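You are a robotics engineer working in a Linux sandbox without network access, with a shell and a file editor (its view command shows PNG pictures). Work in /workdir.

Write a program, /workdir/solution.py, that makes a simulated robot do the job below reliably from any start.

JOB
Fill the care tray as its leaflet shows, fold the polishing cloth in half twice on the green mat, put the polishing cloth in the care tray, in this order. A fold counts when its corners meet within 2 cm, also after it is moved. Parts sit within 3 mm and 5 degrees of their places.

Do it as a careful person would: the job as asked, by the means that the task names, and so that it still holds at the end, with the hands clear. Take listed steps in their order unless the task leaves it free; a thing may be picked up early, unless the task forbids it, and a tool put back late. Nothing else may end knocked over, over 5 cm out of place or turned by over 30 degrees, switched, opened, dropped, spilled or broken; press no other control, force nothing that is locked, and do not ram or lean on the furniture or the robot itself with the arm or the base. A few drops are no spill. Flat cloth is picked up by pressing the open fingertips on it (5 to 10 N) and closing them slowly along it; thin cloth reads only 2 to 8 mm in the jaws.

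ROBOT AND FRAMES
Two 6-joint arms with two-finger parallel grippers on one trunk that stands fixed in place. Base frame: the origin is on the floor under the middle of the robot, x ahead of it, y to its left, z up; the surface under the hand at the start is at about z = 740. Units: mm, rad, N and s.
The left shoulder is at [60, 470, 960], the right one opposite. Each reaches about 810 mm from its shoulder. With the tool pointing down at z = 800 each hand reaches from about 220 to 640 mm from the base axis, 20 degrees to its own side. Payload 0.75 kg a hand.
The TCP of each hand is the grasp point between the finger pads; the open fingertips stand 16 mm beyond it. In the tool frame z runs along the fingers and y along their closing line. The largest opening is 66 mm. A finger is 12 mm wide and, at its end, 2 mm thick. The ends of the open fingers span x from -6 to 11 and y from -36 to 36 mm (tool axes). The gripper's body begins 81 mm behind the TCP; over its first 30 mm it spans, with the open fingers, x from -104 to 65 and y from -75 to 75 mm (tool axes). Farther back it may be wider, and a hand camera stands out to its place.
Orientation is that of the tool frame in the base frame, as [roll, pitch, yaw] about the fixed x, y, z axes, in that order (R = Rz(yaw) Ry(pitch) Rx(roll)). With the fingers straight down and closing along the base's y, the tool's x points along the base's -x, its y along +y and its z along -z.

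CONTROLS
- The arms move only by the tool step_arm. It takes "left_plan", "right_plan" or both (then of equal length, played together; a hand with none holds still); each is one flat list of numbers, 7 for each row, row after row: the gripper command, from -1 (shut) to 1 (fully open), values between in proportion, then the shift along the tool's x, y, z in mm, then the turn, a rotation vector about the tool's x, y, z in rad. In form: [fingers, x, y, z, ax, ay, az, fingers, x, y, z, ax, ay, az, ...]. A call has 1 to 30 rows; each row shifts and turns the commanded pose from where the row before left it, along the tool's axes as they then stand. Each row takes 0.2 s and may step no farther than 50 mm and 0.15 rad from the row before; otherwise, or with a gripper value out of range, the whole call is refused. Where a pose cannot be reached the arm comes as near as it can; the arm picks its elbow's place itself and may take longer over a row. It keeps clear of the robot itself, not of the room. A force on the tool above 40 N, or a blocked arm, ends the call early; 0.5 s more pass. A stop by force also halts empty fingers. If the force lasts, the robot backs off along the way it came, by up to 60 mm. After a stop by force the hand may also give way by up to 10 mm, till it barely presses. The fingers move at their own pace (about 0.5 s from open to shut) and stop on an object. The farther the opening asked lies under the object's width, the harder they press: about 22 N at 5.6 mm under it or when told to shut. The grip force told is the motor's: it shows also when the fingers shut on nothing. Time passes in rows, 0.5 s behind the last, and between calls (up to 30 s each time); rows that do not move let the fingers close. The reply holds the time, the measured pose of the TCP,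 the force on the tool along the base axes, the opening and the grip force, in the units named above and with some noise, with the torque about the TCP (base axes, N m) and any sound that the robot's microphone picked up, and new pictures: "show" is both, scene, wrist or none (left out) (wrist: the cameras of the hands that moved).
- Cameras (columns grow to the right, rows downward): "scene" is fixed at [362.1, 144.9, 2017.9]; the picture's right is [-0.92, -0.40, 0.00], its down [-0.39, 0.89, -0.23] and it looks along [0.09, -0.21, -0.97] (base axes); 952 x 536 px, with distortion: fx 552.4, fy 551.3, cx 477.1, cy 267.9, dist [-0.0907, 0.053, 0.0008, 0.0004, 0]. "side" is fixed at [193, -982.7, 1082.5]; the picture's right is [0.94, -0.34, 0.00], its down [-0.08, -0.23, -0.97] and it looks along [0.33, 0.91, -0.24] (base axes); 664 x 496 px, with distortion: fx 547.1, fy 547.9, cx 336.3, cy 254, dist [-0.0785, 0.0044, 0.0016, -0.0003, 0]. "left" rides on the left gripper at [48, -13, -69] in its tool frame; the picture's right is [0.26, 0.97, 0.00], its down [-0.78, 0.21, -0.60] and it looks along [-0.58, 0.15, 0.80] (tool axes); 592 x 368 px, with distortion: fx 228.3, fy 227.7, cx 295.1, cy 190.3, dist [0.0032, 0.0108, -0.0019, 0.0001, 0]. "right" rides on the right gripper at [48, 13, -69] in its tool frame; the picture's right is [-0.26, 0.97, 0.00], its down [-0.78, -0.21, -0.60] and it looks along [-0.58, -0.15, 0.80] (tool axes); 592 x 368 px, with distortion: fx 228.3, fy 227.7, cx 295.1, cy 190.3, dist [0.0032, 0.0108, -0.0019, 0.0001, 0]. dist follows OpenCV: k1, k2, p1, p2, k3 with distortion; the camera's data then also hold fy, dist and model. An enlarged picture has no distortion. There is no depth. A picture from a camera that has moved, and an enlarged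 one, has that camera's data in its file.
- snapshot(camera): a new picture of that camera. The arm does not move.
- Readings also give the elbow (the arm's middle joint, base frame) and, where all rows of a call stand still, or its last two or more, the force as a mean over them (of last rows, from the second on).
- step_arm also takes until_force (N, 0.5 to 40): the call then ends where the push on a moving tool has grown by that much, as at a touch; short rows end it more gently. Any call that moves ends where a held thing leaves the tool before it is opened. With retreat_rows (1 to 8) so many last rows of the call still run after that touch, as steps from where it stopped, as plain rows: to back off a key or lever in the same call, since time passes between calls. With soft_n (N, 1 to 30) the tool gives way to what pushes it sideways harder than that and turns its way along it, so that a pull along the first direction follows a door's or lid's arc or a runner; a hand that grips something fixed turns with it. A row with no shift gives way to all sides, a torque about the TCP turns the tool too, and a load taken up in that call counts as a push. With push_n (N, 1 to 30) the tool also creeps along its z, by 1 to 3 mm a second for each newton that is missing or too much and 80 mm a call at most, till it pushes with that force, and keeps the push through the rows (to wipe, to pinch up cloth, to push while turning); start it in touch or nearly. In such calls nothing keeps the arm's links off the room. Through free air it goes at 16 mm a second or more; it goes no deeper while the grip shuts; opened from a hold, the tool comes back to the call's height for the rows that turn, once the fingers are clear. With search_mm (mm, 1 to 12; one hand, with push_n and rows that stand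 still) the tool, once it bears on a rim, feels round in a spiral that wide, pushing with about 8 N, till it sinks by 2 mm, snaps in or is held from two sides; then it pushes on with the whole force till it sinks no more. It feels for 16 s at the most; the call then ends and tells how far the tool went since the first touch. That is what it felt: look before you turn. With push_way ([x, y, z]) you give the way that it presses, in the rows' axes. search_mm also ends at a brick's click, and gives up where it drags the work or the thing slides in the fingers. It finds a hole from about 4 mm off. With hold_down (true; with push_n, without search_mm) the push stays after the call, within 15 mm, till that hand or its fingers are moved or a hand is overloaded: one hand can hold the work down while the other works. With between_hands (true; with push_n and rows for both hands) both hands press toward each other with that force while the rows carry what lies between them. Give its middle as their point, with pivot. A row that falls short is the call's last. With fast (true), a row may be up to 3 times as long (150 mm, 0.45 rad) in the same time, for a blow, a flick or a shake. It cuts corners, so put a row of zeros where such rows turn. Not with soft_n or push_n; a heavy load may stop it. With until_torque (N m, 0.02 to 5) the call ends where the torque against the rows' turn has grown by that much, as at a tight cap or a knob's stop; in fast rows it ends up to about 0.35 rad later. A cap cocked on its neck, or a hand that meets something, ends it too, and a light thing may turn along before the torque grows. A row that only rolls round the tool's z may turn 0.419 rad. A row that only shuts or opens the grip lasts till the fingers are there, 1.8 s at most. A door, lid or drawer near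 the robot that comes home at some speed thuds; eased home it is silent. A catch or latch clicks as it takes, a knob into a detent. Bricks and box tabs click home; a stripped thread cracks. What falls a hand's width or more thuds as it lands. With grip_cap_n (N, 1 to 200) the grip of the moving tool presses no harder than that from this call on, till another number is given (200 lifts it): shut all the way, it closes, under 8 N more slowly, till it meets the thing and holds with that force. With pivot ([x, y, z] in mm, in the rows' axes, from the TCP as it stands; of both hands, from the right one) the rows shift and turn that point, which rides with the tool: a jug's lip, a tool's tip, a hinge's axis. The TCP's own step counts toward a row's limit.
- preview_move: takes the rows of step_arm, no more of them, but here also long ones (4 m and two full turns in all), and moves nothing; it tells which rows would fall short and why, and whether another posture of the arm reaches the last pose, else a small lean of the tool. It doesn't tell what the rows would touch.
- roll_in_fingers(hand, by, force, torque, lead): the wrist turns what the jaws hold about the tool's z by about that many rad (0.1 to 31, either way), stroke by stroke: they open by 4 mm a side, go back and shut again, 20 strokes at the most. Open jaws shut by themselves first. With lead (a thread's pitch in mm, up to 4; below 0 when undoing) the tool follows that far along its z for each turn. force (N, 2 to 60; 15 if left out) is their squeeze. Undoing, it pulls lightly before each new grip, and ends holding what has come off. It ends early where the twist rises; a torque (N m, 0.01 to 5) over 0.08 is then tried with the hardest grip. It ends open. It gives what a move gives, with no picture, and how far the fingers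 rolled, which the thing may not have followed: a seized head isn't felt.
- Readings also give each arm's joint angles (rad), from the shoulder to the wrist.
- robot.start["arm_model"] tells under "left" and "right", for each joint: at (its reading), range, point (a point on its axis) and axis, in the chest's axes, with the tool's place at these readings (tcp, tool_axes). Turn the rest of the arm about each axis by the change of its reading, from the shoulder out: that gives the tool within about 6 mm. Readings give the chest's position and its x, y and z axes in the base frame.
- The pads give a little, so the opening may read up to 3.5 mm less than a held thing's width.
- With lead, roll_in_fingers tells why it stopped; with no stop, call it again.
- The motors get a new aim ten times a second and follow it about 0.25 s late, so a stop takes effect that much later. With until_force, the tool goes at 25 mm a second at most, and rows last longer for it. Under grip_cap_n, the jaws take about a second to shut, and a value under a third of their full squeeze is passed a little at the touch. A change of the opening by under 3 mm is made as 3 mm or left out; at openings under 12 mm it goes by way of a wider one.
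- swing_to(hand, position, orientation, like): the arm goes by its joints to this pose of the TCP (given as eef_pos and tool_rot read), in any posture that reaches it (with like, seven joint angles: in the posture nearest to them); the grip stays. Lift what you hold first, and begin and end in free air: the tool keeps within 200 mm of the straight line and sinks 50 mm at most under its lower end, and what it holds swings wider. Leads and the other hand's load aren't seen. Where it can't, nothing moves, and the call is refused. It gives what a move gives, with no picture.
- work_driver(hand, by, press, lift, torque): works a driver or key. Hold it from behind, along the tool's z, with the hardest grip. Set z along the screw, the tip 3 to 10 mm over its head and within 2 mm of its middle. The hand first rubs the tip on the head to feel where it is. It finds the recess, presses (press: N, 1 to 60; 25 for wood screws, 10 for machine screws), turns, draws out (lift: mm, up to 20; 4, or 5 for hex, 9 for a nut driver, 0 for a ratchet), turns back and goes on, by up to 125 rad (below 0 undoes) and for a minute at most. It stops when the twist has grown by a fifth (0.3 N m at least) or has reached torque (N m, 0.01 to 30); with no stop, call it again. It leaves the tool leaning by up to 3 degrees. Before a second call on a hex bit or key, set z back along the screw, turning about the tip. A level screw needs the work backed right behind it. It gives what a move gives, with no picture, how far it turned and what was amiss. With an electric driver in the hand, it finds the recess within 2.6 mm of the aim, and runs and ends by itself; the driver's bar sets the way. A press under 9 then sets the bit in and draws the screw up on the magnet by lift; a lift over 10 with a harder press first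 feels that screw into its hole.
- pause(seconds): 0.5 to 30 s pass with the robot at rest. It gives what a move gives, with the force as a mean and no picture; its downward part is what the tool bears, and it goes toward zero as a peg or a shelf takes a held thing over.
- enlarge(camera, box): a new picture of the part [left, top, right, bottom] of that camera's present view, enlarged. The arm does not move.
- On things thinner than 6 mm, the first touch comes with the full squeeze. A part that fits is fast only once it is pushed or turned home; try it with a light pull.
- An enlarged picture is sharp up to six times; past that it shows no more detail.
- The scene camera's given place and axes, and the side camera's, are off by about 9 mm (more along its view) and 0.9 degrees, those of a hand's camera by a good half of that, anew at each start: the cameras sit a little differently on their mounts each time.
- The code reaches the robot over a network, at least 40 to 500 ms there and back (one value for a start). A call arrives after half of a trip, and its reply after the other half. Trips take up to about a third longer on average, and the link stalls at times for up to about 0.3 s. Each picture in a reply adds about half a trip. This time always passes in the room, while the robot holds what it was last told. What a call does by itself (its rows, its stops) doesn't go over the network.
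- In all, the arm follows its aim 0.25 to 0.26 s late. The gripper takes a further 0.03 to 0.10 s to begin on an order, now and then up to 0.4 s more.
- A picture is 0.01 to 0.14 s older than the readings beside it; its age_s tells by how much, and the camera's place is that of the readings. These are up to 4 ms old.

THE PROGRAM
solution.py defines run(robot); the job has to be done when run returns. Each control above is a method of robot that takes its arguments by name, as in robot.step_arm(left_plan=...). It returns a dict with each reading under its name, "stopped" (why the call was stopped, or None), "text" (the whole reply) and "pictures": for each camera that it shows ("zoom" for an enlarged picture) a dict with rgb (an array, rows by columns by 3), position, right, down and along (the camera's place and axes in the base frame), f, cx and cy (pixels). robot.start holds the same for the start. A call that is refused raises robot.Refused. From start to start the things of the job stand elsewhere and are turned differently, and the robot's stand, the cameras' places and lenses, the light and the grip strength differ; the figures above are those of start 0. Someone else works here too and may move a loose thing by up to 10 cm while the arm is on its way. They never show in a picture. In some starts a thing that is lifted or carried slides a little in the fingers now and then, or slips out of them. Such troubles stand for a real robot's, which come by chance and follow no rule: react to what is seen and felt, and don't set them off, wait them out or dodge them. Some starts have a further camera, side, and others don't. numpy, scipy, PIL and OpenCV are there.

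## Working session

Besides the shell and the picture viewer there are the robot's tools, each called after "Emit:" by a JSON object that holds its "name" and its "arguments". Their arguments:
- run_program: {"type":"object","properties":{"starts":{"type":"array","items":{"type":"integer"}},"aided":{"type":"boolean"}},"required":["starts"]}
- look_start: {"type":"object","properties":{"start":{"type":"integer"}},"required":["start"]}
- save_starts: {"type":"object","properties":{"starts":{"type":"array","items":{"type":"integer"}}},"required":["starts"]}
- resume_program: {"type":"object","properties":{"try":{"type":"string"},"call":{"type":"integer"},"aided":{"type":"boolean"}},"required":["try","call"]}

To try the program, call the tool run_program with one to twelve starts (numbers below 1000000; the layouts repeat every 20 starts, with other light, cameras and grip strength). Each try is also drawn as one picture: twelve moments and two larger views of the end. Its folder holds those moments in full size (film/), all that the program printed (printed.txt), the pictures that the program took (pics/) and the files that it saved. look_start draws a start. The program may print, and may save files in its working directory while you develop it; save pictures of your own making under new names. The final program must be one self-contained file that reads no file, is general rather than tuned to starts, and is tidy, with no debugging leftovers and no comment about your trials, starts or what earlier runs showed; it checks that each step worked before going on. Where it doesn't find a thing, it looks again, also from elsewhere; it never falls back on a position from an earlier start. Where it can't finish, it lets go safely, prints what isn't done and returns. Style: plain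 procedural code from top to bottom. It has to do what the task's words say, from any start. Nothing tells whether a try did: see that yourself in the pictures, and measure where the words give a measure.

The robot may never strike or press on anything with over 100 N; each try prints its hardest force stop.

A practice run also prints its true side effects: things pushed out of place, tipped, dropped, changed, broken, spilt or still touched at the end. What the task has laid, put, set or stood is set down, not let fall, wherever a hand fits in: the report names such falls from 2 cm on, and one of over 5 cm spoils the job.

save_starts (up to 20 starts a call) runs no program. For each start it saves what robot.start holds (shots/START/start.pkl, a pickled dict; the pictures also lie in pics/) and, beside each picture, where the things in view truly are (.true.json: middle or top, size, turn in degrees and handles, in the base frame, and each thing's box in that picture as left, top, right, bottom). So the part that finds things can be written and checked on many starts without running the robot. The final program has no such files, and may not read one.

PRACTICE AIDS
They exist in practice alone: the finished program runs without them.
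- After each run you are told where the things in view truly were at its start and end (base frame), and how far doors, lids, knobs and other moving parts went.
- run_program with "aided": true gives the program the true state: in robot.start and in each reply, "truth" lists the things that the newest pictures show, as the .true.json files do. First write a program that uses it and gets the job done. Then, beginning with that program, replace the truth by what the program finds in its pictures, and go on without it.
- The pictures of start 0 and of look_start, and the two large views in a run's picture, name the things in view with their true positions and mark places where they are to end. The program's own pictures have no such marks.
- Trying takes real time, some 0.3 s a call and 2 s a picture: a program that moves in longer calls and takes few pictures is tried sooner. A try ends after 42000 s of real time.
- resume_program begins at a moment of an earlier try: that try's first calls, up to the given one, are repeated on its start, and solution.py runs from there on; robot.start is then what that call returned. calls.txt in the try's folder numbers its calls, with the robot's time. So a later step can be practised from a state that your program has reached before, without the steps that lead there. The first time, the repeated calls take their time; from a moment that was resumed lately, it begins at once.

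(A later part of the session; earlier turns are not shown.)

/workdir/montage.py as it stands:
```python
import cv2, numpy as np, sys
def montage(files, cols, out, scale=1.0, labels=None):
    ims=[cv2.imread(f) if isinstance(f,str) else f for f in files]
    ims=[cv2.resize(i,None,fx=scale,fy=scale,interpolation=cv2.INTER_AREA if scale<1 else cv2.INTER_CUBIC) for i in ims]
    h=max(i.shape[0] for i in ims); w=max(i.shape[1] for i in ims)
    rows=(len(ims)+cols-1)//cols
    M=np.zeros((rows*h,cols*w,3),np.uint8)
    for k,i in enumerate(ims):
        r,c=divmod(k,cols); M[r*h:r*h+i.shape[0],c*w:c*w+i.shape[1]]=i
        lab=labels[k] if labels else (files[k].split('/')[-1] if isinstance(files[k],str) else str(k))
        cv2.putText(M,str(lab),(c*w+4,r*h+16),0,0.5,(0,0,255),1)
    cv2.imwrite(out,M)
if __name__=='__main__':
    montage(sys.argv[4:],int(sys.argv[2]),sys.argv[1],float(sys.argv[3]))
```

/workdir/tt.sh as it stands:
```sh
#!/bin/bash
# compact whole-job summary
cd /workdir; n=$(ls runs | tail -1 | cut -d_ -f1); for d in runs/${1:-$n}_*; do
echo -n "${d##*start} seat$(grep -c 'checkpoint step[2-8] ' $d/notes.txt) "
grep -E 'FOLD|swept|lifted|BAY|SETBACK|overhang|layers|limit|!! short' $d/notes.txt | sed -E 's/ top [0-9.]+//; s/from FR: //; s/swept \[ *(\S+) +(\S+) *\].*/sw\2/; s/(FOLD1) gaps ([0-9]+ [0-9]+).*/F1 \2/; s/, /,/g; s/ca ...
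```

Emit:
{"name": "run_program", "arguments": {"starts": [742,743,745,748,749,752,753,756,757,758,760], "aided": true}}

```text
start 742: the program ran to its end; ended at 353 s after 163 calls; force stops 0; side effects: none; picture: runs/141_start742/film.png
truly, at the start (base frame, mm): polish tin middle [659.0, 257.0, 758.0], turned -84.0 degrees; oil bottle middle [431.0, 317.0, 784.0], turned -110.0 degrees; wax brush middle [576.0, 201.0, 781.0], turned 81.0 degrees; beech touch up pen middle [500.0, 220.0, 792.0], turned -90.0 degrees; white touch up pen middle [500.0, 300.0, 792.0], turned -90.0 degrees; beech filler stick middle [585.0, 294.0, 770.0], turned -67.0 degrees; white filler stick middle [360.0, 213.0, 770.0], turned 85.0 degrees; polishing cloth middle [479.0, -26.0, 745.0], its own corners [[321.0, 93.0, 743.0], [353.0, -183.0, 743.0], [636.0, -136.0, 743.0], [608.0, 118.0, 743.0]], 94% lying open; green mat top [470.0, -15.0, 742.0], turned -90.0 degrees; care tray top [526.0, -320.0, 744.0], turned -90.0 degrees; care tray middle [470.0, -320.0, 755.0], turned -90.0 degrees; small drawer box middle [570.0, 580.0, 762.0], turned -90.0 degrees
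truly, at the end (base frame, mm): polish tin middle [659.0, 257.0, 758.0], turned -84.0 degrees; oil bottle middle [431.0, 317.0, 784.0], turned -110.0 degrees; wax brush middle [576.0, 201.0, 781.0], turned 81.0 degrees; beech touch up pen middle [500.0, 220.0, 792.0], turned -90.0 degrees; white touch up pen middle [500.0, 300.0, 792.0], turned -90.0 degrees; beech filler stick middle [585.0, 294.0, 770.0], turned -67.0 degrees; white filler stick middle [360.0, 213.0, 770.0], turned 85.0 degrees; polishing cloth middle [527.0, -327.0, 748.0], its own corners [[592.0, -389.0, 752.0], [594.0, -396.0, 745.0], [592.0, -399.0, 746.0], [591.0, -394.0, 751.0]], 25% lying open; green mat top [470.0, -15.0, 742.0], turned -90.0 degrees; care tray top [526.0, -320.0, 744.0], turned -90.0 degrees; riser side middle [365.0, -630.0, 780.0], turned 90.0 degrees; riser divider middle [435.0, -630.0, 780.0], turned 90.0 degrees; riser side middle [505.0, -630.0, 780.0], turned 90.0 degrees; care tray middle [470.0, -320.0, 755.0], turned -90.0 degrees; small drawer box middle [570.0, 580.0, 762.0], turned -90.0 degrees
cpu 27.0

start 743: the program ran to its end; ended at 352 s after 169 calls; force stops 0; side effects: none; picture: runs/141_start743/film.png
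truly, at the start (base frame, mm): polish tin middle [368.0, 330.0, 758.0], turned -145.0 degrees; oil bottle middle [591.0, 291.0, 784.0], turned 178.0 degrees; wax brush middle [396.0, 414.0, 781.0], turned 82.0 degrees; beech touch up pen middle [500.0, 270.0, 792.0], turned -90.0 degrees; white touch up pen middle [500.0, 350.0, 792.0], turned -90.0 degrees; beech filler stick middle [425.0, 257.0, 770.0], turned -60.0 degrees; white filler stick middle [314.0, 255.0, 770.0], turned 44.0 degrees; polishing cloth middle [479.0, 44.0, 744.0], its own corners [[339.0, 185.0, 743.0], [331.0, -93.0, 743.0], [618.0, -87.0, 743.0], [627.0, 168.0, 743.0]], 94% lying open; green mat top [470.0, 35.0, 742.0], turned -90.0 degrees; care tray top [526.0, -270.0, 744.0], turned -90.0 degrees; care tray middle [470.0, -270.0, 755.0], turned -90.0 degrees
truly, at the end (base frame, mm): polish tin middle [368.0, 330.0, 758.0], turned -145.0 degrees; oil bottle middle [591.0, 291.0, 784.0], turned 178.0 degrees; wax brush middle [396.0, 414.0, 781.0], turned 82.0 degrees; beech touch up pen middle [500.0, 270.0, 792.0], turned -90.0 degrees; white touch up pen middle [500.0, 350.0, 792.0], turned -90.0 degrees; beech filler stick middle [425.0, 257.0, 770.0], turned -60.0 degrees; white filler stick middle [314.0, 255.0, 770.0], turned 44.0 degrees; polishing cloth middle [530.0, -285.0, 748.0], its own corners [[591.0, -352.0, 753.0], [597.0, -353.0, 746.0], [587.0, -359.0, 747.0], [591.0, -358.0, 752.0]], 26% lying open; green mat top [470.0, 35.0, 742.0], turned -90.0 degrees; care tray top [526.0, -270.0, 744.0], turned -90.0 degrees; riser side middle [365.0, -580.0, 780.0], turned 90.0 degrees; riser divider middle [435.0, -580.0, 780.0], turned 90.0 degrees; riser side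 middle [505.0, -580.0, 780.0], turned 90.0 degrees; small drawer box middle [570.0, 630.0, 762.0], turned -90.0 degrees; care tray middle [470.0, -270.0, 755.0], turned -90.0 degrees
cpu 27.7

start 745: the program ran to its end; ended at 389 s after 182 calls; force stops 0; side effects: none; picture: runs/141_start745/film.png
truly, at the start (base frame, mm): polish tin middle [612.0, 318.0, 758.0], turned -7.0 degrees; oil bottle middle [294.0, 393.0, 784.0], turned -30.0 degrees; wax brush middle [376.0, 254.0, 781.0], turned -67.0 degrees; beech touch up pen middle [450.0, 220.0, 792.0], turned -90.0 degrees; white touch up pen middle [450.0, 300.0, 792.0], turned -90.0 degrees; beech filler stick middle [528.0, 281.0, 770.0], turned -44.0 degrees; white filler stick middle [427.0, 367.0, 770.0], turned -178.0 degrees; polishing cloth middle [425.0, -5.0, 744.0], its own corners [[283.0, 133.0, 743.0], [280.0, -144.0, 743.0], [566.0, -134.0, 743.0], [571.0, 121.0, 743.0]], 93% lying open; green mat top [420.0, -15.0, 742.0], turned -90.0 degrees; care tray top [476.0, -320.0, 744.0], turned -90.0 degrees; care tray middle [420.0, -320.0, 755.0], turned -90.0 degrees
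truly, at the end (base frame, mm): polish tin middle [612.0, 318.0, 758.0], turned -7.0 degrees; oil bottle middle [294.0, 393.0, 784.0], turned -30.0 degrees; wax brush middle [376.0, 254.0, 781.0], turned -67.0 degrees; beech touch up pen middle [450.0, 220.0, 792.0], turned -90.0 degrees; white touch up pen middle [450.0, 300.0, 792.0], turned -90.0 degrees; beech filler stick middle [528.0, 281.0, 770.0], turned -44.0 degrees; white filler stick middle [427.0, 367.0, 770.0], turned -178.0 degrees; polishing cloth middle [478.0, -317.0, 750.0], its own corners [[545.0, -384.0, 754.0], [540.0, -378.0, 745.0], [544.0, -379.0, 747.0], [539.0, -396.0, 749.0]], 25% lying open; green mat top [420.0, -15.0, 742.0], turned -90.0 degrees; care tray top [476.0, -320.0, 744.0], turned -90.0 degrees; riser side middle [315.0, -630.0, 780.0], turned 90.0 degrees; riser divider middle [385.0, -630.0, 780.0], turned 90.0 degrees; riser side middle [455.0, -630.0, 780.0], turned 90.0 degrees; small drawer box middle [520.0, 580.0, 762.0], turned -90.0 degrees; care tray middle [420.0, -320.0, 755.0], turned -90.0 degrees; riser back middle [615.0, -710.0, 780.0], turned -90.0 degrees
cpu 30.1

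start 748: the program ran to its end; ended at 349 s after 159 calls; force stops 0; side effects: none; picture: runs/141_start748/film.png
truly, at the start (base frame, mm): polish tin middle [384.0, 371.0, 758.0], turned 94.0 degrees; oil bottle middle [541.0, 319.0, 784.0], turned -16.0 degrees; wax brush middle [461.0, 475.0, 781.0], turned 172.0 degrees; beech touch up pen middle [500.0, 320.0, 792.0], turned -90.0 degrees; white touch up pen middle [500.0, 400.0, 792.0], turned -90.0 degrees; beech filler stick middle [667.0, 292.0, 770.0], turned 77.0 degrees; white filler stick middle [645.0, 460.0, 770.0], turned -85.0 degrees; polishing cloth middle [481.0, 89.0, 744.0], its own corners [[327.0, 214.0, 743.0], [349.0, -63.0, 743.0], [634.0, -27.0, 743.0], [615.0, 228.0, 743.0]], 94% lying open; green mat top [470.0, 85.0, 742.0], turned -90.0 degrees; care tray top [526.0, -220.0, 744.0], turned -90.0 degrees; care tray middle [470.0, -220.0, 755.0], turned -90.0 degrees
truly, at the end (base frame, mm): polish tin middle [384.0, 371.0, 758.0], turned 94.0 degrees; oil bottle middle [541.0, 319.0, 784.0], turned -16.0 degrees; wax brush middle [461.0, 475.0, 781.0], turned 172.0 degrees; beech touch up pen middle [500.0, 320.0, 792.0], turned -90.0 degrees; white touch up pen middle [500.0, 400.0, 792.0], turned -90.0 degrees; beech filler stick middle [667.0, 292.0, 770.0], turned 77.0 degrees; white filler stick middle [645.0, 460.0, 770.0], turned -85.0 degrees; polishing cloth middle [523.0, -231.0, 748.0], its own corners [[585.0, -297.0, 752.0], [581.0, -307.0, 745.0], [582.0, -307.0, 747.0], [584.0, -305.0, 751.0]], 26% lying open; green mat top [470.0, 85.0, 742.0], turned -90.0 degrees; care tray top [526.0, -220.0, 744.0], turned -90.0 degrees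; riser side middle [365.0, -530.0, 780.0], turned 90.0 degrees; riser divider middle [435.0, -530.0, 780.0], turned 90.0 degrees; riser side middle [505.0, -530.0, 780.0], turned 90.0 degrees; small drawer box middle [570.0, 680.0, 762.0], turned -90.0 degrees
cpu 25.3

start 749: the program ran to its end; ended at 457 s after 216 calls; force stops 0; side effects: none; picture: runs/141_start749/film.png
truly, at the start (base frame, mm): polish tin middle [462.0, 392.0, 758.0], turned 62.0 degrees; oil bottle middle [323.0, 239.0, 784.0], turned -144.0 degrees; wax brush middle [681.0, 170.0, 781.0], turned -97.0 degrees; beech touch up pen middle [500.0, 220.0, 792.0], turned -90.0 degrees; white touch up pen middle [500.0, 300.0, 792.0], turned -90.0 degrees; beech filler stick middle [340.0, 293.0, 770.0], turned 137.0 degrees; white filler stick middle [430.0, 268.0, 770.0], turned -160.0 degrees; polishing cloth middle [475.0, -32.0, 744.0], its own corners [[315.0, 85.0, 743.0], [351.0, -190.0, 743.0], [633.0, -140.0, 743.0], [602.0, 114.0, 743.0]], 94% lying open; green mat top [470.0, -15.0, 742.0], turned -90.0 degrees; care tray top [526.0, -320.0, 744.0], turned -90.0 degrees; care tray middle [470.0, -320.0, 755.0], turned -90.0 degrees; small drawer box middle [570.0, 580.0, 762.0], turned -90.0 degrees
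truly, at the end (base frame, mm): polish tin middle [462.0, 392.0, 758.0], turned 62.0 degrees; oil bottle middle [323.0, 239.0, 784.0], turned -144.0 degrees; wax brush middle [681.0, 170.0, 781.0], turned -97.0 degrees; beech touch up pen middle [500.0, 220.0, 792.0], turned -90.0 degrees; white touch up pen middle [500.0, 300.0, 792.0], turned -90.0 degrees; beech filler stick middle [340.0, 293.0, 770.0], turned 137.0 degrees; white filler stick middle [430.0, 268.0, 770.0], turned -160.0 degrees; polishing cloth middle [520.0, -340.0, 749.0], its own corners [[585.0, -403.0, 754.0], [577.0, -412.0, 745.0], [574.0, -418.0, 745.0], [586.0, -411.0, 751.0]], 27% lying open; green mat top [470.0, -15.0, 742.0], turned -90.0 degrees; care tray top [526.0, -320.0, 744.0], turned -90.0 degrees; riser side middle [365.0, -630.0, 780.0], turned 90.0 degrees; riser divider middle [435.0, -630.0, 780.0], turned 90.0 degrees; riser side middle [505.0, -630.0, 780.0], turned 90.0 degrees; care tray middle [470.0, -320.0, 755.0], turned -90.0 degrees; small drawer box middle [570.0, 580.0, 762.0], turned -90.0 degrees
Trying again: the right hand did not get the cloth.
cpu 29.6

start 752: the program ran to its end; ended at 232 s after 95 calls; force stops 0; side effects: none; picture: runs/141_start752/film.png
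truly, at the start (base frame, mm): polish tin middle [421.0, 244.0, 758.0], turned 155.0 degrees; oil bottle middle [331.0, 229.0, 784.0], turned -67.0 degrees; wax brush middle [479.0, 377.0, 781.0], turned -111.0 degrees; beech touch up pen middle [500.0, 220.0, 792.0], turned -90.0 degrees; white touch up pen middle [500.0, 300.0, 792.0], turned -90.0 degrees; beech filler stick middle [665.0, 277.0, 770.0], turned -81.0 degrees; white filler stick middle [698.0, 192.0, 770.0], turned -148.0 degrees; polishing cloth middle [475.0, -19.0, 744.0], its own corners [[323.0, 108.0, 743.0], [340.0, -169.0, 743.0], [626.0, -137.0, 743.0], [611.0, 118.0, 743.0]], 94% lying open; green mat top [470.0, -15.0, 742.0], turned -90.0 degrees; care tray top [526.0, -320.0, 744.0], turned -90.0 degrees; care tray middle [470.0, -320.0, 755.0], turned -90.0 degrees; small drawer box middle [570.0, 580.0, 762.0], turned -90.0 degrees
truly, at the end (base frame, mm): polish tin middle [421.0, 244.0, 758.0], turned 155.0 degrees; oil bottle middle [331.0, 229.0, 784.0], turned -67.0 degrees; wax brush middle [479.0, 377.0, 781.0], turned -111.0 degrees; beech touch up pen middle [500.0, 220.0, 792.0], turned -90.0 degrees; white touch up pen middle [500.0, 300.0, 792.0], turned -90.0 degrees; beech filler stick middle [665.0, 277.0, 770.0], turned -81.0 degrees; white filler stick middle [698.0, 192.0, 770.0], turned -148.0 degrees; polishing cloth middle [371.0, -2.0, 744.0], its own corners [[416.0, 137.0, 743.0], [410.0, -151.0, 743.0], [442.0, -139.0, 743.0], [429.0, 149.0, 743.0]], 49% lying open; green mat top [470.0, -15.0, 742.0], turned -90.0 degrees; care tray top [526.0, -320.0, 744.0], turned -90.0 degrees; riser side middle [365.0, -630.0, 780.0], turned 90.0 degrees;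 riser divider middle [435.0, -630.0, 780.0], turned 90.0 degrees; riser side middle [505.0, -630.0, 780.0], turned 90.0 degrees; care tray middle [470.0, -320.0, 755.0], turned -90.0 degrees; small drawer box middle [570.0, 580.0, 762.0], turned -90.0 degrees
Traceback (most recent call last):
  File "solution.py", line 2285, in run
    try: _run(lg)
         ~~~~^^^^
  File "solution.py", line 2256, in run
    persist(w, change_cloth, fold_second, "folded once", "folded twice")
    ~~~~~~~^^^^^^^^^^^^^^^^^^^^^^^^^^^^^^^^^^^^^^^^^^^^^^^^^^^^^^^^^^^^^
  File "solution.py", line 2227, in persist
    _persist(w, step, *arguments, **kw); w.step_no += 1; _save(w, f'step{w.step_no}')
    ~~~~~~~~^^^^^^^^^^^^^^^^^^^^^^^^^^^
  File "solution.py", line 2184, in persist
    return step(w, *arguments)
  File "solution.py", line 2166, in change_cloth
    work(w, corners, points)
    ~~~~^^^^^^^^^^^^^^^^^^^^
  File "solution.py", line 2071, in fold_second
    raise Stuck("the folded cloth is out of reach")
<run_path>.Stuck: the folded cloth is out of reach
cpu 23.2

start 753: the program ran to its end; ended at 513 s after 259 calls; force stops 0; side effects: none; picture: runs/141_start753/film.png
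truly, at the start (base frame, mm): polish tin middle [644.0, 268.0, 758.0], turned -165.0 degrees; oil bottle middle [691.0, 182.0, 784.0], turned -3.0 degrees; wax brush middle [467.0, 283.0, 781.0], turned -112.0 degrees; beech touch up pen middle [550.0, 220.0, 792.0], turned -90.0 degrees; white touch up pen middle [550.0, 300.0, 792.0], turned -90.0 degrees; beech filler stick middle [400.0, 352.0, 770.0], turned -49.0 degrees; white filler stick middle [613.0, 350.0, 770.0], turned -53.0 degrees; polishing cloth middle [528.0, -30.0, 744.0], its own corners [[375.0, 96.0, 743.0], [394.0, -181.0, 743.0], [679.0, -148.0, 743.0], [664.0, 108.0, 743.0]], 94% lying open; green mat top [520.0, -15.0, 742.0], turned -90.0 degrees; care tray top [576.0, -320.0, 744.0], turned -90.0 degrees; care tray middle [520.0, -320.0, 755.0], turned -90.0 degrees; small drawer box middle [620.0, 580.0, 762.0], turned -90.0 degrees
truly, at the end (base frame, mm): polish tin middle [644.0, 268.0, 758.0], turned -165.0 degrees; oil bottle middle [691.0, 182.0, 784.0], turned -3.0 degrees; wax brush middle [467.0, 283.0, 781.0], turned -112.0 degrees; beech touch up pen middle [550.0, 220.0, 792.0], turned -90.0 degrees; white touch up pen middle [550.0, 300.0, 792.0], turned -90.0 degrees; beech filler stick middle [400.0, 352.0, 770.0], turned -49.0 degrees; white filler stick middle [613.0, 350.0, 770.0], turned -53.0 degrees; polishing cloth middle [575.0, -315.0, 748.0], its own corners [[649.0, -382.0, 751.0], [637.0, -375.0, 745.0], [647.0, -373.0, 746.0], [641.0, -392.0, 746.0]], 26% lying open; green mat top [520.0, -15.0, 742.0], turned -90.0 degrees; care tray top [576.0, -320.0, 744.0], turned -90.0 degrees; riser side middle [415.0, -630.0, 780.0], turned 90.0 degrees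; riser divider middle [485.0, -630.0, 780.0], turned 90.0 degrees; riser side middle [555.0, -630.0, 780.0], turned 90.0 degrees; care tray middle [520.0, -320.0, 755.0], turned -90.0 degrees; small drawer box middle [620.0, 580.0, 762.0], turned -90.0 degrees
Trying again: the left hand did not get the cloth.
Trying again: the left hand did not get the cloth.
cpu 31.5

start 756: the program ran to its end; ended at 372 s after 184 calls; force stops 0; side effects: none; picture: runs/141_start756/film.png
truly, at the start (base frame, mm): polish tin middle [367.0, 372.0, 758.0], turned 59.0 degrees; oil bottle middle [636.0, 325.0, 784.0], turned 17.0 degrees; wax brush middle [593.0, 218.0, 781.0], turned -108.0 degrees; beech touch up pen middle [500.0, 220.0, 792.0], turned -90.0 degrees; white touch up pen middle [500.0, 300.0, 792.0], turned -90.0 degrees; beech filler stick middle [320.0, 290.0, 770.0], turned 153.0 degrees; white filler stick middle [435.0, 239.0, 770.0], turned 122.0 degrees; polishing cloth middle [474.0, -17.0, 744.0], its own corners [[310.0, 94.0, 743.0], [356.0, -180.0, 743.0], [636.0, -119.0, 743.0], [595.0, 133.0, 743.0]], 94% lying open; green mat top [470.0, -15.0, 742.0], turned -90.0 degrees; care tray top [526.0, -320.0, 744.0], turned -90.0 degrees; care tray middle [470.0, -320.0, 755.0], turned -90.0 degrees
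truly, at the end (base frame, mm): polish tin middle [367.0, 372.0, 758.0], turned 59.0 degrees; oil bottle middle [636.0, 325.0, 784.0], turned 17.0 degrees; wax brush middle [593.0, 218.0, 781.0], turned -108.0 degrees; beech touch up pen middle [500.0, 220.0, 792.0], turned -90.0 degrees; white touch up pen middle [500.0, 300.0, 792.0], turned -90.0 degrees; beech filler stick middle [320.0, 290.0, 770.0], turned 153.0 degrees; white filler stick middle [435.0, 239.0, 770.0], turned 122.0 degrees; polishing cloth middle [526.0, -325.0, 748.0], its own corners [[586.0, -389.0, 757.0], [596.0, -389.0, 746.0], [592.0, -395.0, 748.0], [592.0, -395.0, 750.0]], 26% lying open; green mat top [470.0, -15.0, 742.0], turned -90.0 degrees; care tray top [526.0, -320.0, 744.0], turned -90.0 degrees; riser side middle [365.0, -630.0, 780.0], turned 90.0 degrees; riser divider middle [435.0, -630.0, 780.0], turned 90.0 degrees; riser side middle [505.0, -630.0, 780.0], turned 90.0 degrees; care tray middle [470.0, -320.0, 755.0], turned -90.0 degrees; small drawer box middle [570.0, 580.0, 762.0], turned -90.0 degrees
cpu 27.2

start 757: the program ran to its end; ended at 345 s after 161 calls; force stops 0; side effects: none; picture: runs/141_start757/film.png
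truly, at the start (base frame, mm): polish tin middle [586.0, 193.0, 758.0], turned 14.0 degrees; oil bottle middle [493.0, 372.0, 784.0], turned 22.0 degrees; wax brush middle [314.0, 228.0, 781.0], turned 89.0 degrees; beech touch up pen middle [500.0, 220.0, 792.0], turned -90.0 degrees; white touch up pen middle [500.0, 300.0, 792.0], turned -90.0 degrees; beech filler stick middle [328.0, 274.0, 770.0], turned 31.0 degrees; white filler stick middle [617.0, 317.0, 770.0], turned -164.0 degrees; polishing cloth middle [460.0, -15.0, 744.0], its own corners [[307.0, 110.0, 743.0], [327.0, -166.0, 743.0], [612.0, -131.0, 743.0], [595.0, 123.0, 743.0]], 94% lying open; green mat top [470.0, -15.0, 742.0], turned -90.0 degrees; care tray top [526.0, -320.0, 744.0], turned -90.0 degrees; care tray middle [470.0, -320.0, 755.0], turned -90.0 degrees; small drawer box middle [570.0, 580.0, 762.0], turned -90.0 degrees
truly, at the end (base frame, mm): polish tin middle [586.0, 193.0, 758.0], turned 14.0 degrees; oil bottle middle [493.0, 372.0, 784.0], turned 22.0 degrees; wax brush middle [314.0, 228.0, 781.0], turned 89.0 degrees; beech touch up pen middle [500.0, 220.0, 792.0], turned -90.0 degrees; white touch up pen middle [500.0, 300.0, 792.0], turned -90.0 degrees; beech filler stick middle [328.0, 274.0, 770.0], turned 31.0 degrees; white filler stick middle [617.0, 317.0, 770.0], turned -164.0 degrees; polishing cloth middle [524.0, -330.0, 748.0], its own corners [[593.0, -390.0, 751.0], [588.0, -399.0, 745.0], [591.0, -399.0, 747.0], [590.0, -398.0, 748.0]], 26% lying open; green mat top [470.0, -15.0, 742.0], turned -90.0 degrees; care tray top [526.0, -320.0, 744.0], turned -90.0 degrees; riser side middle [365.0, -630.0, 780.0], turned 90.0 degrees; riser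 divider middle [435.0, -630.0, 780.0], turned 90.0 degrees; riser side middle [505.0, -630.0, 780.0], turned 90.0 degrees; care tray middle [470.0, -320.0, 755.0], turned -90.0 degrees; small drawer box middle [570.0, 580.0, 762.0], turned -90.0 degrees
cpu 25.9

start 758: the program ran to its end; ended at 339 s after 169 calls; force stops 0; side effects: none; picture: runs/141_start758/film.png
truly, at the start (base frame, mm): polish tin middle [388.0, 251.0, 758.0], turned -76.0 degrees; oil bottle middle [571.0, 280.0, 784.0], turned 42.0 degrees; wax brush middle [352.0, 336.0, 781.0], turned -122.0 degrees; beech touch up pen middle [500.0, 220.0, 792.0], turned -90.0 degrees; white touch up pen middle [500.0, 300.0, 792.0], turned -90.0 degrees; beech filler stick middle [466.0, 256.0, 770.0], turned 161.0 degrees; white filler stick middle [566.0, 382.0, 770.0], turned -94.0 degrees; polishing cloth middle [467.0, 8.0, 744.0], its own corners [[305.0, 122.0, 743.0], [346.0, -153.0, 743.0], [627.0, -97.0, 743.0], [591.0, 156.0, 743.0]], 94% lying open; green mat top [470.0, -15.0, 742.0], turned -90.0 degrees; care tray top [526.0, -320.0, 744.0], turned -90.0 degrees; care tray middle [470.0, -320.0, 755.0], turned -90.0 degrees
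truly, at the end (base frame, mm): polish tin middle [388.0, 251.0, 758.0], turned -76.0 degrees; oil bottle middle [571.0, 280.0, 784.0], turned 42.0 degrees; wax brush middle [352.0, 336.0, 781.0], turned -122.0 degrees; beech touch up pen middle [500.0, 220.0, 792.0], turned -90.0 degrees; white touch up pen middle [500.0, 300.0, 792.0], turned -90.0 degrees; beech filler stick middle [466.0, 256.0, 770.0], turned 161.0 degrees; white filler stick middle [566.0, 382.0, 770.0], turned -94.0 degrees; polishing cloth middle [525.0, -330.0, 748.0], its own corners [[585.0, -400.0, 751.0], [581.0, -402.0, 745.0], [580.0, -407.0, 747.0], [583.0, -406.0, 749.0]], 26% lying open; green mat top [470.0, -15.0, 742.0], turned -90.0 degrees; care tray top [526.0, -320.0, 744.0], turned -90.0 degrees; riser side middle [365.0, -630.0, 780.0], turned 90.0 degrees; riser divider middle [435.0, -630.0, 780.0], turned 90.0 degrees; riser side middle [505.0, -630.0, 780.0], turned 90.0 degrees; small drawer box middle [570.0, 580.0, 762.0], turned -90.0 degrees; care tray middle [470.0, -320.0, 755.0], turned -90.0 degrees
cpu 27.9

start 760: the program ran to its end; ended at 103 s after 52 calls; force stops 0; side effects: none; picture: runs/141_start760/film.png
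truly, at the start (base frame, mm): polish tin middle [408.0, 77.0, 759.0], turned 51.0 degrees; oil bottle middle [417.0, 250.0, 784.0], turned 156.0 degrees; wax brush middle [477.0, 109.0, 781.0], turned 90.0 degrees; beech touch up pen middle [550.0, 120.0, 792.0], turned -90.0 degrees; white touch up pen middle [550.0, 200.0, 792.0], turned -90.0 degrees; beech filler stick middle [453.0, 163.0, 770.0], turned -42.0 degrees; white filler stick middle [630.0, 123.0, 770.0], turned 21.0 degrees; polishing cloth middle [532.0, -113.0, 744.0], its own corners [[380.0, 14.0, 743.0], [397.0, -263.0, 743.0], [683.0, -231.0, 743.0], [668.0, 24.0, 743.0]], 94% lying open; green mat top [520.0, -115.0, 742.0], turned -90.0 degrees; care tray top [576.0, -420.0, 744.0], turned -90.0 degrees; small drawer box middle [620.0, 480.0, 762.0], turned -90.0 degrees; care tray middle [520.0, -420.0, 755.0], turned -90.0 degrees
truly, at the end (base frame, mm): polish tin middle [408.0, 77.0, 759.0], turned 51.0 degrees; oil bottle middle [417.0, 250.0, 784.0], turned 156.0 degrees; wax brush middle [477.0, 109.0, 781.0], turned 90.0 degrees; beech touch up pen middle [550.0, 120.0, 792.0], turned -90.0 degrees; white touch up pen middle [550.0, 200.0, 792.0], turned -90.0 degrees; beech filler stick middle [453.0, 163.0, 770.0], turned -42.0 degrees; white filler stick middle [630.0, 123.0, 770.0], turned 21.0 degrees; polishing cloth middle [532.0, -113.0, 744.0], its own corners [[380.0, 14.0, 743.0], [397.0, -263.0, 743.0], [683.0, -231.0, 743.0], [668.0, 24.0, 743.0]], 94% lying open; green mat top [520.0, -115.0, 742.0], turned -90.0 degrees; care tray top [576.0, -420.0, 744.0], turned -90.0 degrees; riser side middle [415.0, -730.0, 780.0], turned 90.0 degrees; riser divider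 middle [485.0, -730.0, 780.0], turned 90.0 degrees; care tray middle [520.0, -420.0, 755.0], turned -90.0 degrees; riser side middle [555.0, -730.0, 780.0], turned 90.0 degrees
Traceback (most recent call last):
  File "solution.py", line 2285, in run
    try: _run(lg)
         ~~~~^^^^
  File "solution.py", line 2253, in run
    persist(w, change_cloth, fold_first, "flat", "folded once")
    ~~~~~~~^^^^^^^^^^^^^^^^^^^^^^^^^^^^^^^^^^^^^^^^^^^^^^^^^^^^
  File "solution.py", line 2227, in persist
    _persist(w, step, *arguments, **kw); w.step_no += 1; _save(w, f'step{w.step_no}')
    ~~~~~~~~^^^^^^^^^^^^^^^^^^^^^^^^^^^
  File "solution.py", line 2184, in persist
    return step(w, *arguments)
  File "solution.py", line 2166, in change_cloth
    work(w, corners, points)
    ~~~~^^^^^^^^^^^^^^^^^^^^
  File "solution.py", line 1989, in fold_first
    ways = plan_first_fold(w, corners)
  File "solution.py", line 1975, in plan_first_fold
    raise Stuck("the cloth is out of reach")
<run_path>.Stuck: the cloth is out of reach
cpu 20.2
```

```bash
cd /workdir && ./tt.sh 141; ls runs/141_start760 runs/141_start760/pics | head -30; cat devhook.py | head -80
```

```text
742 seat0  SHORT F1 4 2 F1 2 2 sw33.2 l4.6 33 F1 4 2 F2 13 [-1,-1,-1] [-6,6,9] [-4,2,7] sh[ 0. -5.] ap 9.6 | oh -2.1 sw41.5 l3.8 32 BAY 12 [2,3,-1] [0,10,6] [-1,5,5] 
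743 seat0 F1 3 2 F1 4 4 sw39.8 l4.8 22 F1 2 4 F2 17 [-1,-4,-1] [-2,8,11] [-1,-1,6] sh[ 0. -8.] ap 13.8 F2 sq16 16 [2,3,-1] [-6,2,13] [-2,-3,6] sh[ 0. -1.] ap 6.8 | oh -0.2 sw39.9 l4.0 7 BAY 12 [10,6,-1] [4,7,6] [4,1,5] 
745 seat0 F1 2 3 F1 5 5 sw35.3 l3.5 27 F1 11 9 F2 27 [-2,-7,-1] [-10,15,13] [-5,-3,9] sh[ 0. -15.] ap 27.7 F2 sq16 19 [-5,0,-1] [-7,-2,10] [-5,-17,8] sh[ 0. -1.] ap 11.7 | oh -0.7 sw31. l3.5 27 BAY 18 [-4,1,-2] [1,-5,7] [-5,-17,2] 
748 seat0 F1 2 2 F1 5 4 sw34.5 l4.0 32 F1 4 5 F2 11 [-2,-4,-1] [-8,-3,6] [-4,-9,5] sh[0 0] ap 11.6 | oh -1.8 sw36.8 l3.8 32 BAY 13 [-1,0,-2] [3,10,5] [2,2,4] 
749 seat0  SHORT SHORT F1 2 4 F1 5 4 sw32.7 l3.1 33 F1 5 4 F2 44 [1,-4,-2] [-18,33,11] [-6,15,15] sh[ 10. -32.] ap 46.4 F2 sq16 24 [3,2,-1] [-8,21,7] [2,8,8] sh[ 8. -15.] ap 26.9 F2 sq18 11 [2,5,-2] [1,7,8] [6,1,6] sh[ 2. -3.] ap 11.6 | oh 4.5 sw36.1 !right hand did not get the cloth 190 | oh 4.5 sw33.5 l4.1 33 BAY 21 [3,6,0] [11,15,9] [12,7,6] 
752 seat0 F1 16 28 F1 18 34 
753 seat0 F1 2 2 F1 12 14 sw33.2 !left hand did not get the cloth 125 sw33.6 !left hand did not get the cloth 161 sw34.7 l7.4 29 F1 10 14 F2 35 [-9,-11,-1] [-12,23,8] [-16,-4,4] sh[ 4. -23.] ap 39.5 F2 sq16 23 [-13,-4,-2] [-3,-6,5] [-8,-22,2] sh[0 0] ap 10.9 | oh 0.6 sw32.1 l3.4 29 BAY 20 [-10,-2,-1] [2,-9,5] [-6,-19,0] 
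756 seat0 F1 2 2 F1 3 3 sw37.5 l3.1 33 F1 27 6 F2 34 [-3,-6,-1] [-15,25,4] [-5,6,4] sh[ 6. -22.] ap 34.7 F2 sq16 15 [-5,4,-2] [-8,12,4] [-1,1,4] sh[ 2. -3.] ap 13.4 | oh 0.3 sw41.2 l4.2 33 BAY 15 [4,6,-2] [-6,6,9] [0,0,2] 
757 seat0 F1 2 2 F1 5 4 sw32.9 l4.2 33 F1 6 4 F2 10 [-1,-4,0] [-3,3,7] [-3,-3,3] sh[ 0. -3.] ap 7.5 | oh -2.0 sw35.9 l5.5 23 BAY 12 [-3,0,-2] [2,9,4] [-1,1,1] 
758 seat0  SHORT SHORT SHORT F1 1 4 F1 2 2 sw34.8 l5.2 32 F1 4 2 F2 11 [0,-2,-1] [-2,6,7] [-1,0,3] sh[ 0. -4.] ap 8.2 | oh -1.3 sw42.8 l3.7 32 BAY 9 [1,5,-2] [5,7,4] [3,1,2] 
760 seat0 
runs/141_start760:
calls.txt
ckpt_step1.pkl
film
film.png
log.pkl
notes.txt
pics
printed.txt
solution.py

runs/141_start760/pics:
000_left.json
000_left.png
000_right.json
000_right.png
000_scene.json
000_scene.png
000_side.json
000_side.png
002_scene.json
002_scene.png
003_scene.json
003_scene.png
004_zoom.json
004_zoom.png
005_scene.json
005_scene.png
007_zoom.json
007_zoom.png


# ================================================================ development only
import pickle as _pickle, time as _time, traceback as _tb
np.set_printoptions(precision=2, suppress=True, linewidth=170)
import builtins as _b
def note(*a): _b.print(*a, file=open('notes.txt', 'a'))
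class _Logger:
    def __init__(s, robot):
        s._r = robot; s.start = robot.start; s.Refused = robot.Refused; s.log = [('start', {}, s._pack(robot.start))]
    def _pack(s, r):
        d = dict(r); d['pictures'] = {}
        for c, p in (r.get('pictures') or {}).items():
            p = dict(p); p['png'] = cv2.imencode('.png', p.pop('rgb')[:, :, ::-1], [cv2.IMWRITE_PNG_COMPRESSION, 1])[1]; d['pictures'][c] = p
        return d
    def __getattr__(s, name):
        def f(**kw):
            r = getattr(s._r, name)(**kw)
            if r.get('stopped') and 'as was asked' not in r['stopped']: note('   !!', len(s.log), r['stopped'][:110])
            s.log.append((name, kw, s._pack(r))); return r
        return f
def _truth(r): return {t['name'].replace('touch up ', '').replace('filler ', '') + ('_top' if 'top' in t else ''): t for t in r.get('truth', [])}
_run = run
def run(robot):
    if getattr(robot, 'replaying', False) is True: return _run(robot)
    lg = _Logger(robot); t = _time.process_time()
    try: _run(lg)
    except Exception: _tb.print_exc()
    finally:
        _pickle.dump(lg.log, open('log.pkl', 'wb')); print('cpu', round(_time.process_time() - t, 1))
def _save(w, name):
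    d = dict(vars(w)); n = len(w.robot.log) - 1 + getattr(w, 'calls0', 0); d.pop('robot'); d.pop('reading'); d['calls0'] = n
    import gzip; _pickle.dump(d, gzip.open(f'ckpt_{name}.pkl', 'wb', 1)); note('checkpoint', name, 'after call', n)
def _load(robot, run, name):
    import glob
    import gzip; f = glob.glob(f'/workdir/runs/{run}/ckpt_{name}.pkl')[0]
    w = SimpleNamespace(**_pickle.load((gzip.open if open(f, 'rb').read(2) == b'\x1f\x8b' else open)(f, 'rb')))
    w.robot, w.reading = robot, robot.start
    for a in w.arms.values(): vars(a).setdefault('holds', None); vars(a).setdefault('held', None); vars(a).setdefault('load', 0.0); vars(a).setdefault('barred', []); vars(a).setdefault('trail', [])
    for v in w.lenses.values(): vars(v).setdefault('size', np.array(v.hidden.shape[::-1]))
    vars(w).setdefault('first_look', w.lenses['scene']); vars(w).setdefault('scooped_again', False); vars(w).setdefault('pinched_far', []); vars(w).setdefault('unfoldings', 0); vars(w).setdefault('squared', False); vars(w).setdefault('casts', {}); vars(w).setdefault('misses', [])
    return w
def _snap(w, cam='scene', around=None):
    if around is None: return call(w, 'snapshot', camera=cam)
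    v = make_view(w.sidepic, cam) if cam == 'side' else w.lenses[cam]
    v.pose = v.told
    px = project(v, around); size = np.array(v.rgb.shape[1::-1]); half = size / 2 * np.clip((np.ptp(px, axis=0) / size).max(), 1 / 6, 0.9)
    mid = np.clip((px.min(0) + px.max(0)) / 2, half, size - half)
    return call(w, 'enlarge', camera=cam, box=[float(x) for x in np.r_[mid - half, mid + half]])
def _state(w, hands=HANDS):
    return ' '.join(f"{h[0]}: p{true_pose(w, h)[:3, 3].round(1)} F{np.array(w.reading[h + '_force'])} gap {w.reading[h + '_finger_gap']} {w.reading[h + '_finger_force']}" for h in hands)
def _mine(w, r, p):
    m = _truth(r).get('green mat_top'); w.true_mat = m['top'] if m else w.true_mat
    return carry(mat_pose(w), np.array(p, float) - w.true_mat + [0, 0, 2])
def _corners(w, tag=''):
    r = _snap(w, 'scene', carry(mat_pose(w), oblong((0, -100, 0), (200, 330), 2)[:, 0])); c = _truth(r).get('polishing cloth')
    if c is None: note(tag, 'cloth not seen'); return None
    C = _mine(w, r, c['own_corners']); w.hull = _mine(w, r, c['corners']); note(tag, C.round().astype(int).tolist(), 'hull', w.hull[:, :2].round().astype(int).tolist(), c['top_z'], c['lies_open']); return C
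def _side(w):
    if w.sidepic is not None: _snap(w, 'side', carry(mat_pose(w), oblong((0, -100, 50), (200, 200), 2)[:, 0]))

def _last_truth(w):
    for _, _, r in w.robot.log[::-1]:
        if r.get('pictures'): return r
def _judge(w, tag, snap=False):
    if 'truth' not in w.robot.start: return
    if snap: _snap(w, 'scene', carry(mat_pose(w), oblong((0, 0, 0), (200, 220), 2)[:, 0]))
    r = _last_truth(w); c = _truth(r).get('polishing cloth')
    if c is None: note(tag, 'cloth not seen'); return
    C = _mine(w, r, c['own_corners']); d = lambda a, b: (C[a] - C[b]).round().astype(int).tolist(); n = lambda a, b: round(float(np.linalg.norm(C[a] - C[b])))
    if tag.startswith('SHAPE'): note(tag, C.round().astype(int).tolist(), 'top', c['top_z'], c['lies_open'])
    elif tag == 'FOLD1': note(tag, 'gaps', n(0, 3), n(1, 2), d(0, 3), d(1, 2), 'top', c['top_z'])
    else: note(tag, 'worst', max(n(a, b) for a in range(4) for b in range(a)), 'from FR: NR', d(1, 2), 'NL', d(0, 2), 'FL', d(3, 2), 'top', c['top_z'])
    if tag == 'BAY': note('   hull in bay', (carry(np.linalg.inv(tray_pose(w)), _mine(w, r, c['corners']))[:, :2] - [BAY_MIDDLE, 0]).round().tolist())
def _hang(w):
    if 'truth' not in w.robot.start: return
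    r = _snap(w, 'scene', carry(mat_pose(w), oblong((0, 0, 80), (200, 220), 2)[:, 0])); c = _truth(r).get('polishing cloth')
    if c is None: return
    C = _mine(w, r, c['own_corners']); note('   hanging', (C - mat_pose(w)[:3, 3]).round().astype(int).tolist()); note('   HANG near, far', [round(true_pose(w, h)[2, 3] - C[k, 2]) for h, k in (('left', 0), ('left', 3), ('right', 1), ('right', 2))])
def _fake(w):
```

```bash
cd /workdir && cat runs/141_start752/notes.txt | tail -32 | cut -c1-200; tail -8 runs/141_start760/notes.txt | cut -c1-200; cat d134.py; sed -n 80,140p devhook.py; ls runs/141_start752
```

```text
   plan [-7.81 20.    0.  ] 212.0 [16, 8]
   plan [-7.81 10.    0.  ] 124.0 [8, 8]
   plan [-7.81  0.    0.  ] 38.0 [8, 8]
   plan [-7.81 -7.    0.  ] 39.0 [8, 16]
   outside 0
   land left [ 1.2 -2.5]
   land left [-2.5  1.2]
   closed 2.4 12
   weak 2.4 12.0
   shut 2.4 29
   land right [-1.3 -0.5]
   closed 2.4 11
   weak 2.4 11.6
   shut 1.9 30
   cloth [[-126, 138], [-115, -150], [139, -132], [99, 152]] area 570
   skews [-13.8  -1.1] lengths [225. 255.]
   hang 237.3 [2.4, 28.7, 1.9, 30.4]
   hanging [[-17, 147, 38], [-4, -140, 26], [0, -131, 29], [-13, 148, 50]]
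   HANG near, far [125, 113, 134, 131]
   cloth [[-166, 153], [-174, -128], [-34, -130], [-40, 157]] area 395
FOLD1 gaps 16 28 [-15, -5, -1] [-27, -6, 0] top 759.0
checkpoint step9 after call 81
   cloth [[-166, 153], [-174, -128], [-33, -130], [-40, 157]] area 395
EVEN left lag 0 short True
EVEN right lag 13 short False
checkpoint step10 after call 83
   cloth [[-166, 153], [-174, -128], [-34, -130], [-40, 157]] area 395
   drawn [-0.  6.] [-2.2  4.9 -6.8] z 8.9
   cloth [[-168, 155], [-172, -130], [-30, -123], [-41, 164]] area 403
FOLD1 gaps 18 34 [-13, -12, 0] [-32, -12, 0] top 756.0
checkpoint step11 after call 93
   cloth [[-167, 155], [-172, -130], [-30, -123], [-43, 166]] area 403
   seen wax brush 0.7 
   seen polish tin 0.61 
   cloth [[-142, 128], [-122, -148], [163, -115], [146, 140]] area 775
   plan [-10  20   0] 300.0 [inf, 24]
   plan [-10  10   0] 300.0 [inf, 24]
   plan [-10   0   0] 214.5 [inf, 24]
   plan [-10  -7   0] 209.0 [inf, 24]
   plan [-10 -14   0] 209.0 [inf, 32]
# plan + feasibility margin of fold 2 / stow for each distinct layout
from d130 import *
def job(k):
    P=[]; dd2.note=lambda *a:P.append(" ".join(map(str,a[1:])))
    w=copy.deepcopy(W[k]); w.parts.update({n:hole_pose(w,n) for n in PARTS})
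    T=truth({'truth':json.load(open(f'shots/{k}/pics/000_scene.true.json'))['things']}); C=np.array(T['polishing cloth']['own_corners'],float)
    ways=plan_first_fold(w,C); mid=carry(np.linalg.inv(mat_pose(w)),(ways['left'][5]+ways['right'][5])[:3,3]/2); out=[f'layout {k} mat {w.state[:2]} crease {mid[:2].round()}']
    left=mat_pose(w)[:3,1]
    for dx in (-8,0,8):
        row=[]
        for dy in (-10,-5,0,5,10):
            m=carry(mat_pose(w),(mid[0]+56+dx,mid[1]+dy,MAT_TOP)); r=second_way(w,m+left*144,-left,288)
            s=stowing_way(w,m-left*(144-r[4]),left,0,SCOOP_OPENING)[0]
            row.append(f"{str(r[1])[0]}{r[2]}/{r[3]}/{r[4]}|{np.degrees(s):.0f}")
        out.append(f'  {dx:3} '+' '.join(row))
    return "\n".join(out+[" ; ".join(P)])
if __name__=='__main__':
    with Pool(2) as p: print('\n'.join(p.map(job,[int(a) for a in sys.argv[1:]] or [0,1,2,3,5,7,8,13,15],chunksize=1)))
def _fake(w):
    w.seated = list(PARTS); w.parts = {n: hole_pose(w, n) for n in PARTS}
    for _, _, r in w.robot.log:
        m = _truth(r).get('green mat_top')
        if m: w.true_mat = m['top']

def _film(w, hand):
    if not getattr(w, 'film', False): return
    p = true_pose(w, hand)[:3, 3]; note('   film', _state(w, [hand]))
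    _snap(w, 'side', np.array([p + (x, y, z) for x in (-110, 110) for y in (-60, 60) for z in (min(-90, 730 - p[2]), 50)])); _snap(w, hand); _judge(w, '   now')
def _sidepic(w):
    import json
    d = json.load(open('/workdir/runs/033_start12/pics/000_side.json')); L = _pickle.load(open('/workdir/runs/033_start12/log.pkl', 'rb'))
    p = dict(L[0][2]['pictures']['side']); p['rgb'] = cv2.imdecode(p['png'], 1); w.sidepic = p; w.film = True

def _start_no():
    import os
    return int(os.getcwd().split('start')[-1].split('_')[0])
def _own(w):
    r = _snap(w, 'scene', carry(mat_pose(w), oblong((-60, 0, 0), (140, 200), 2)[:, 0])); c = _truth(r).get('polishing cloth')
    return _mine(w, r, c['own_corners'])

def _close0(w, hand):
    if getattr(w, 'close', False): look(w, hand, carry(true_pose(w, hand), [(x, y, 0) for x in (-25, 25) for y in (-45, 45)]))

_PEEKS = []
def _peek(w, hand, edge, inward, v):
    _PEEKS.append((edge, inward, v.pose, v.focal, v.centre, v.rgb, v.hidden, w.casts[hand])); _pickle.dump(_PEEKS, open('peeks.pkl', 'wb'))
def _shot(w, hand):
    look(w, hand, carry(true_pose(w, hand), [(x, y, z) for x in (-25, 25) for y in (-70, 70) for z in (-10, 40)]))
def _limit(w):
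    T = _truth(w.robot.start); m = w.true_mat; lim = 99
    for n, t in T.items():
        if n in PARTS and t['centre'][0] < m[0] + 25 + max(0, 467 - m[0]) - 30 + t['size'][0] / 2: lim = min(lim, t['centre'][1] - t['size'][0] / 2 - 5 - (m[1] + 150))
    w.pull_limit = lim; note('pull limit', lim)

_RIDGES = []
def _ridge(w, hand):
    v = look(w, hand, carry(true_pose(w, hand), [(x, y, 0) for x in (-10, 35) for y in (-30, 30)]))
    _RIDGES.append((hand, true_pose(w, hand), v.pose, v.focal, v.centre, cv2.imencode('.png', v.rgb)[1], np.packbits(v.hidden), w.casts[hand])); _pickle.dump(_RIDGES, open('ridges.pkl', 'wb'))

_CORN = []
def _keep_corner(w, v, corner, tag):
    r = _last_truth(w); c = _truth(r).get('polishing cloth') if r else None
    C = carry(np.linalg.inv(corner), _mine(w, r, c['own_corners'])) if c else None
    _CORN.append(dict(tag=tag, kind='y90', corner=corner, pose=v.pose, focal=v.focal, centre=v.centre, png=cv2.imencode('.png', v.rgb)[1], hidden=np.packbits(v.hidden), cast=w.casts[v.name], C=C))
    _pickle.dump(_CORN, open('corn.pkl', 'wb'))
    if c: note('   corner', C[:, :2].round().astype(int).tolist())

if '_close' not in globals(): _close = _close0

class _Hybrid:
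    """Replays the logged replies of calls first+1..last, then hands over to the robot."""
    def __init__(s, robot, run, first, last):
        L = _pickle.load(open(f'/workdir/runs/{run}/log.pkl', 'rb')); s._r, s.Refused, s.log = robot, robot.Refused, robot.log
        un = lambda r: dict(r, pictures={c: dict(p, rgb=cv2.imdecode(p['png'], 1)[:, :, ::-1]) for c, p in r['pictures'].items()})
        s.todo = [(n, un(r)) for n, _, r in L[first + 1:last + 1]]; s.start = dict(un(L[first][2]), truth=L[0][2].get('truth', []))
    def __getattr__(s, name):
        def f(**kw):
            if s.todo:
                n, r = s.todo.pop(0); assert n == name, (n, name); return r
calls.txt
ckpt_step1.pkl
ckpt_step10.pkl
ckpt_step11.pkl
ckpt_step9.pkl
film
film.png
log.pkl
notes.txt
pics
printed.txt
solution.py
```

```bash
cd /workdir && ls runs/141_start752/pics | grep png | tail -14; cat runs/141_start752/calls.txt | sed -n 52,84p | cut -c1-150
```

```text
068_zoom.png
072_zoom.png
090_zoom.png
092_zoom.png
101_scene.png
102_zoom.png
103_scene.png
104_zoom.png
105_scene.png
106_zoom.png
114_scene.png
115_zoom.png
116_scene.png
117_zoom.png
52 112.9 s enlarge
53 121.2 s snapshot
54 121.7 s enlarge
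55 132.2 s step_arm
56 137.2 s step_arm
57 137.6 s enlarge
58 139.6 s step_arm
59 141.7 s step_arm
60 144.3 s step_arm
61 146.7 s step_arm
62 148.9 s step_arm
63 153.8 s step_arm
64 155.6 s step_arm
65 157.4 s step_arm
66 159.2 s step_arm
67 162.0 s step_arm
68 170.7 s step_arm
69 172.5 s step_arm
70 174.5 s step_arm
71 174.8 s enlarge
72 178.5 s step_arm
73 178.8 s enlarge
74 184.3 s step_arm
75 185.6 s step_arm
76 192.3 s step_arm
77 196.0 s step_arm
78 200.7 s step_arm
79 205.4 s step_arm
80 205.7 s snapshot
81 206.2 s enlarge
82 207.8 s snapshot
83 208.3 s enlarge
84 209.8 s snapshot
```

```bash
cd /workdir && python3 montage.py /tmp/m.png 2 0.85 runs/141_start752/pics/{068,090,092,102}_zoom.png
```

```text
(no output)
```

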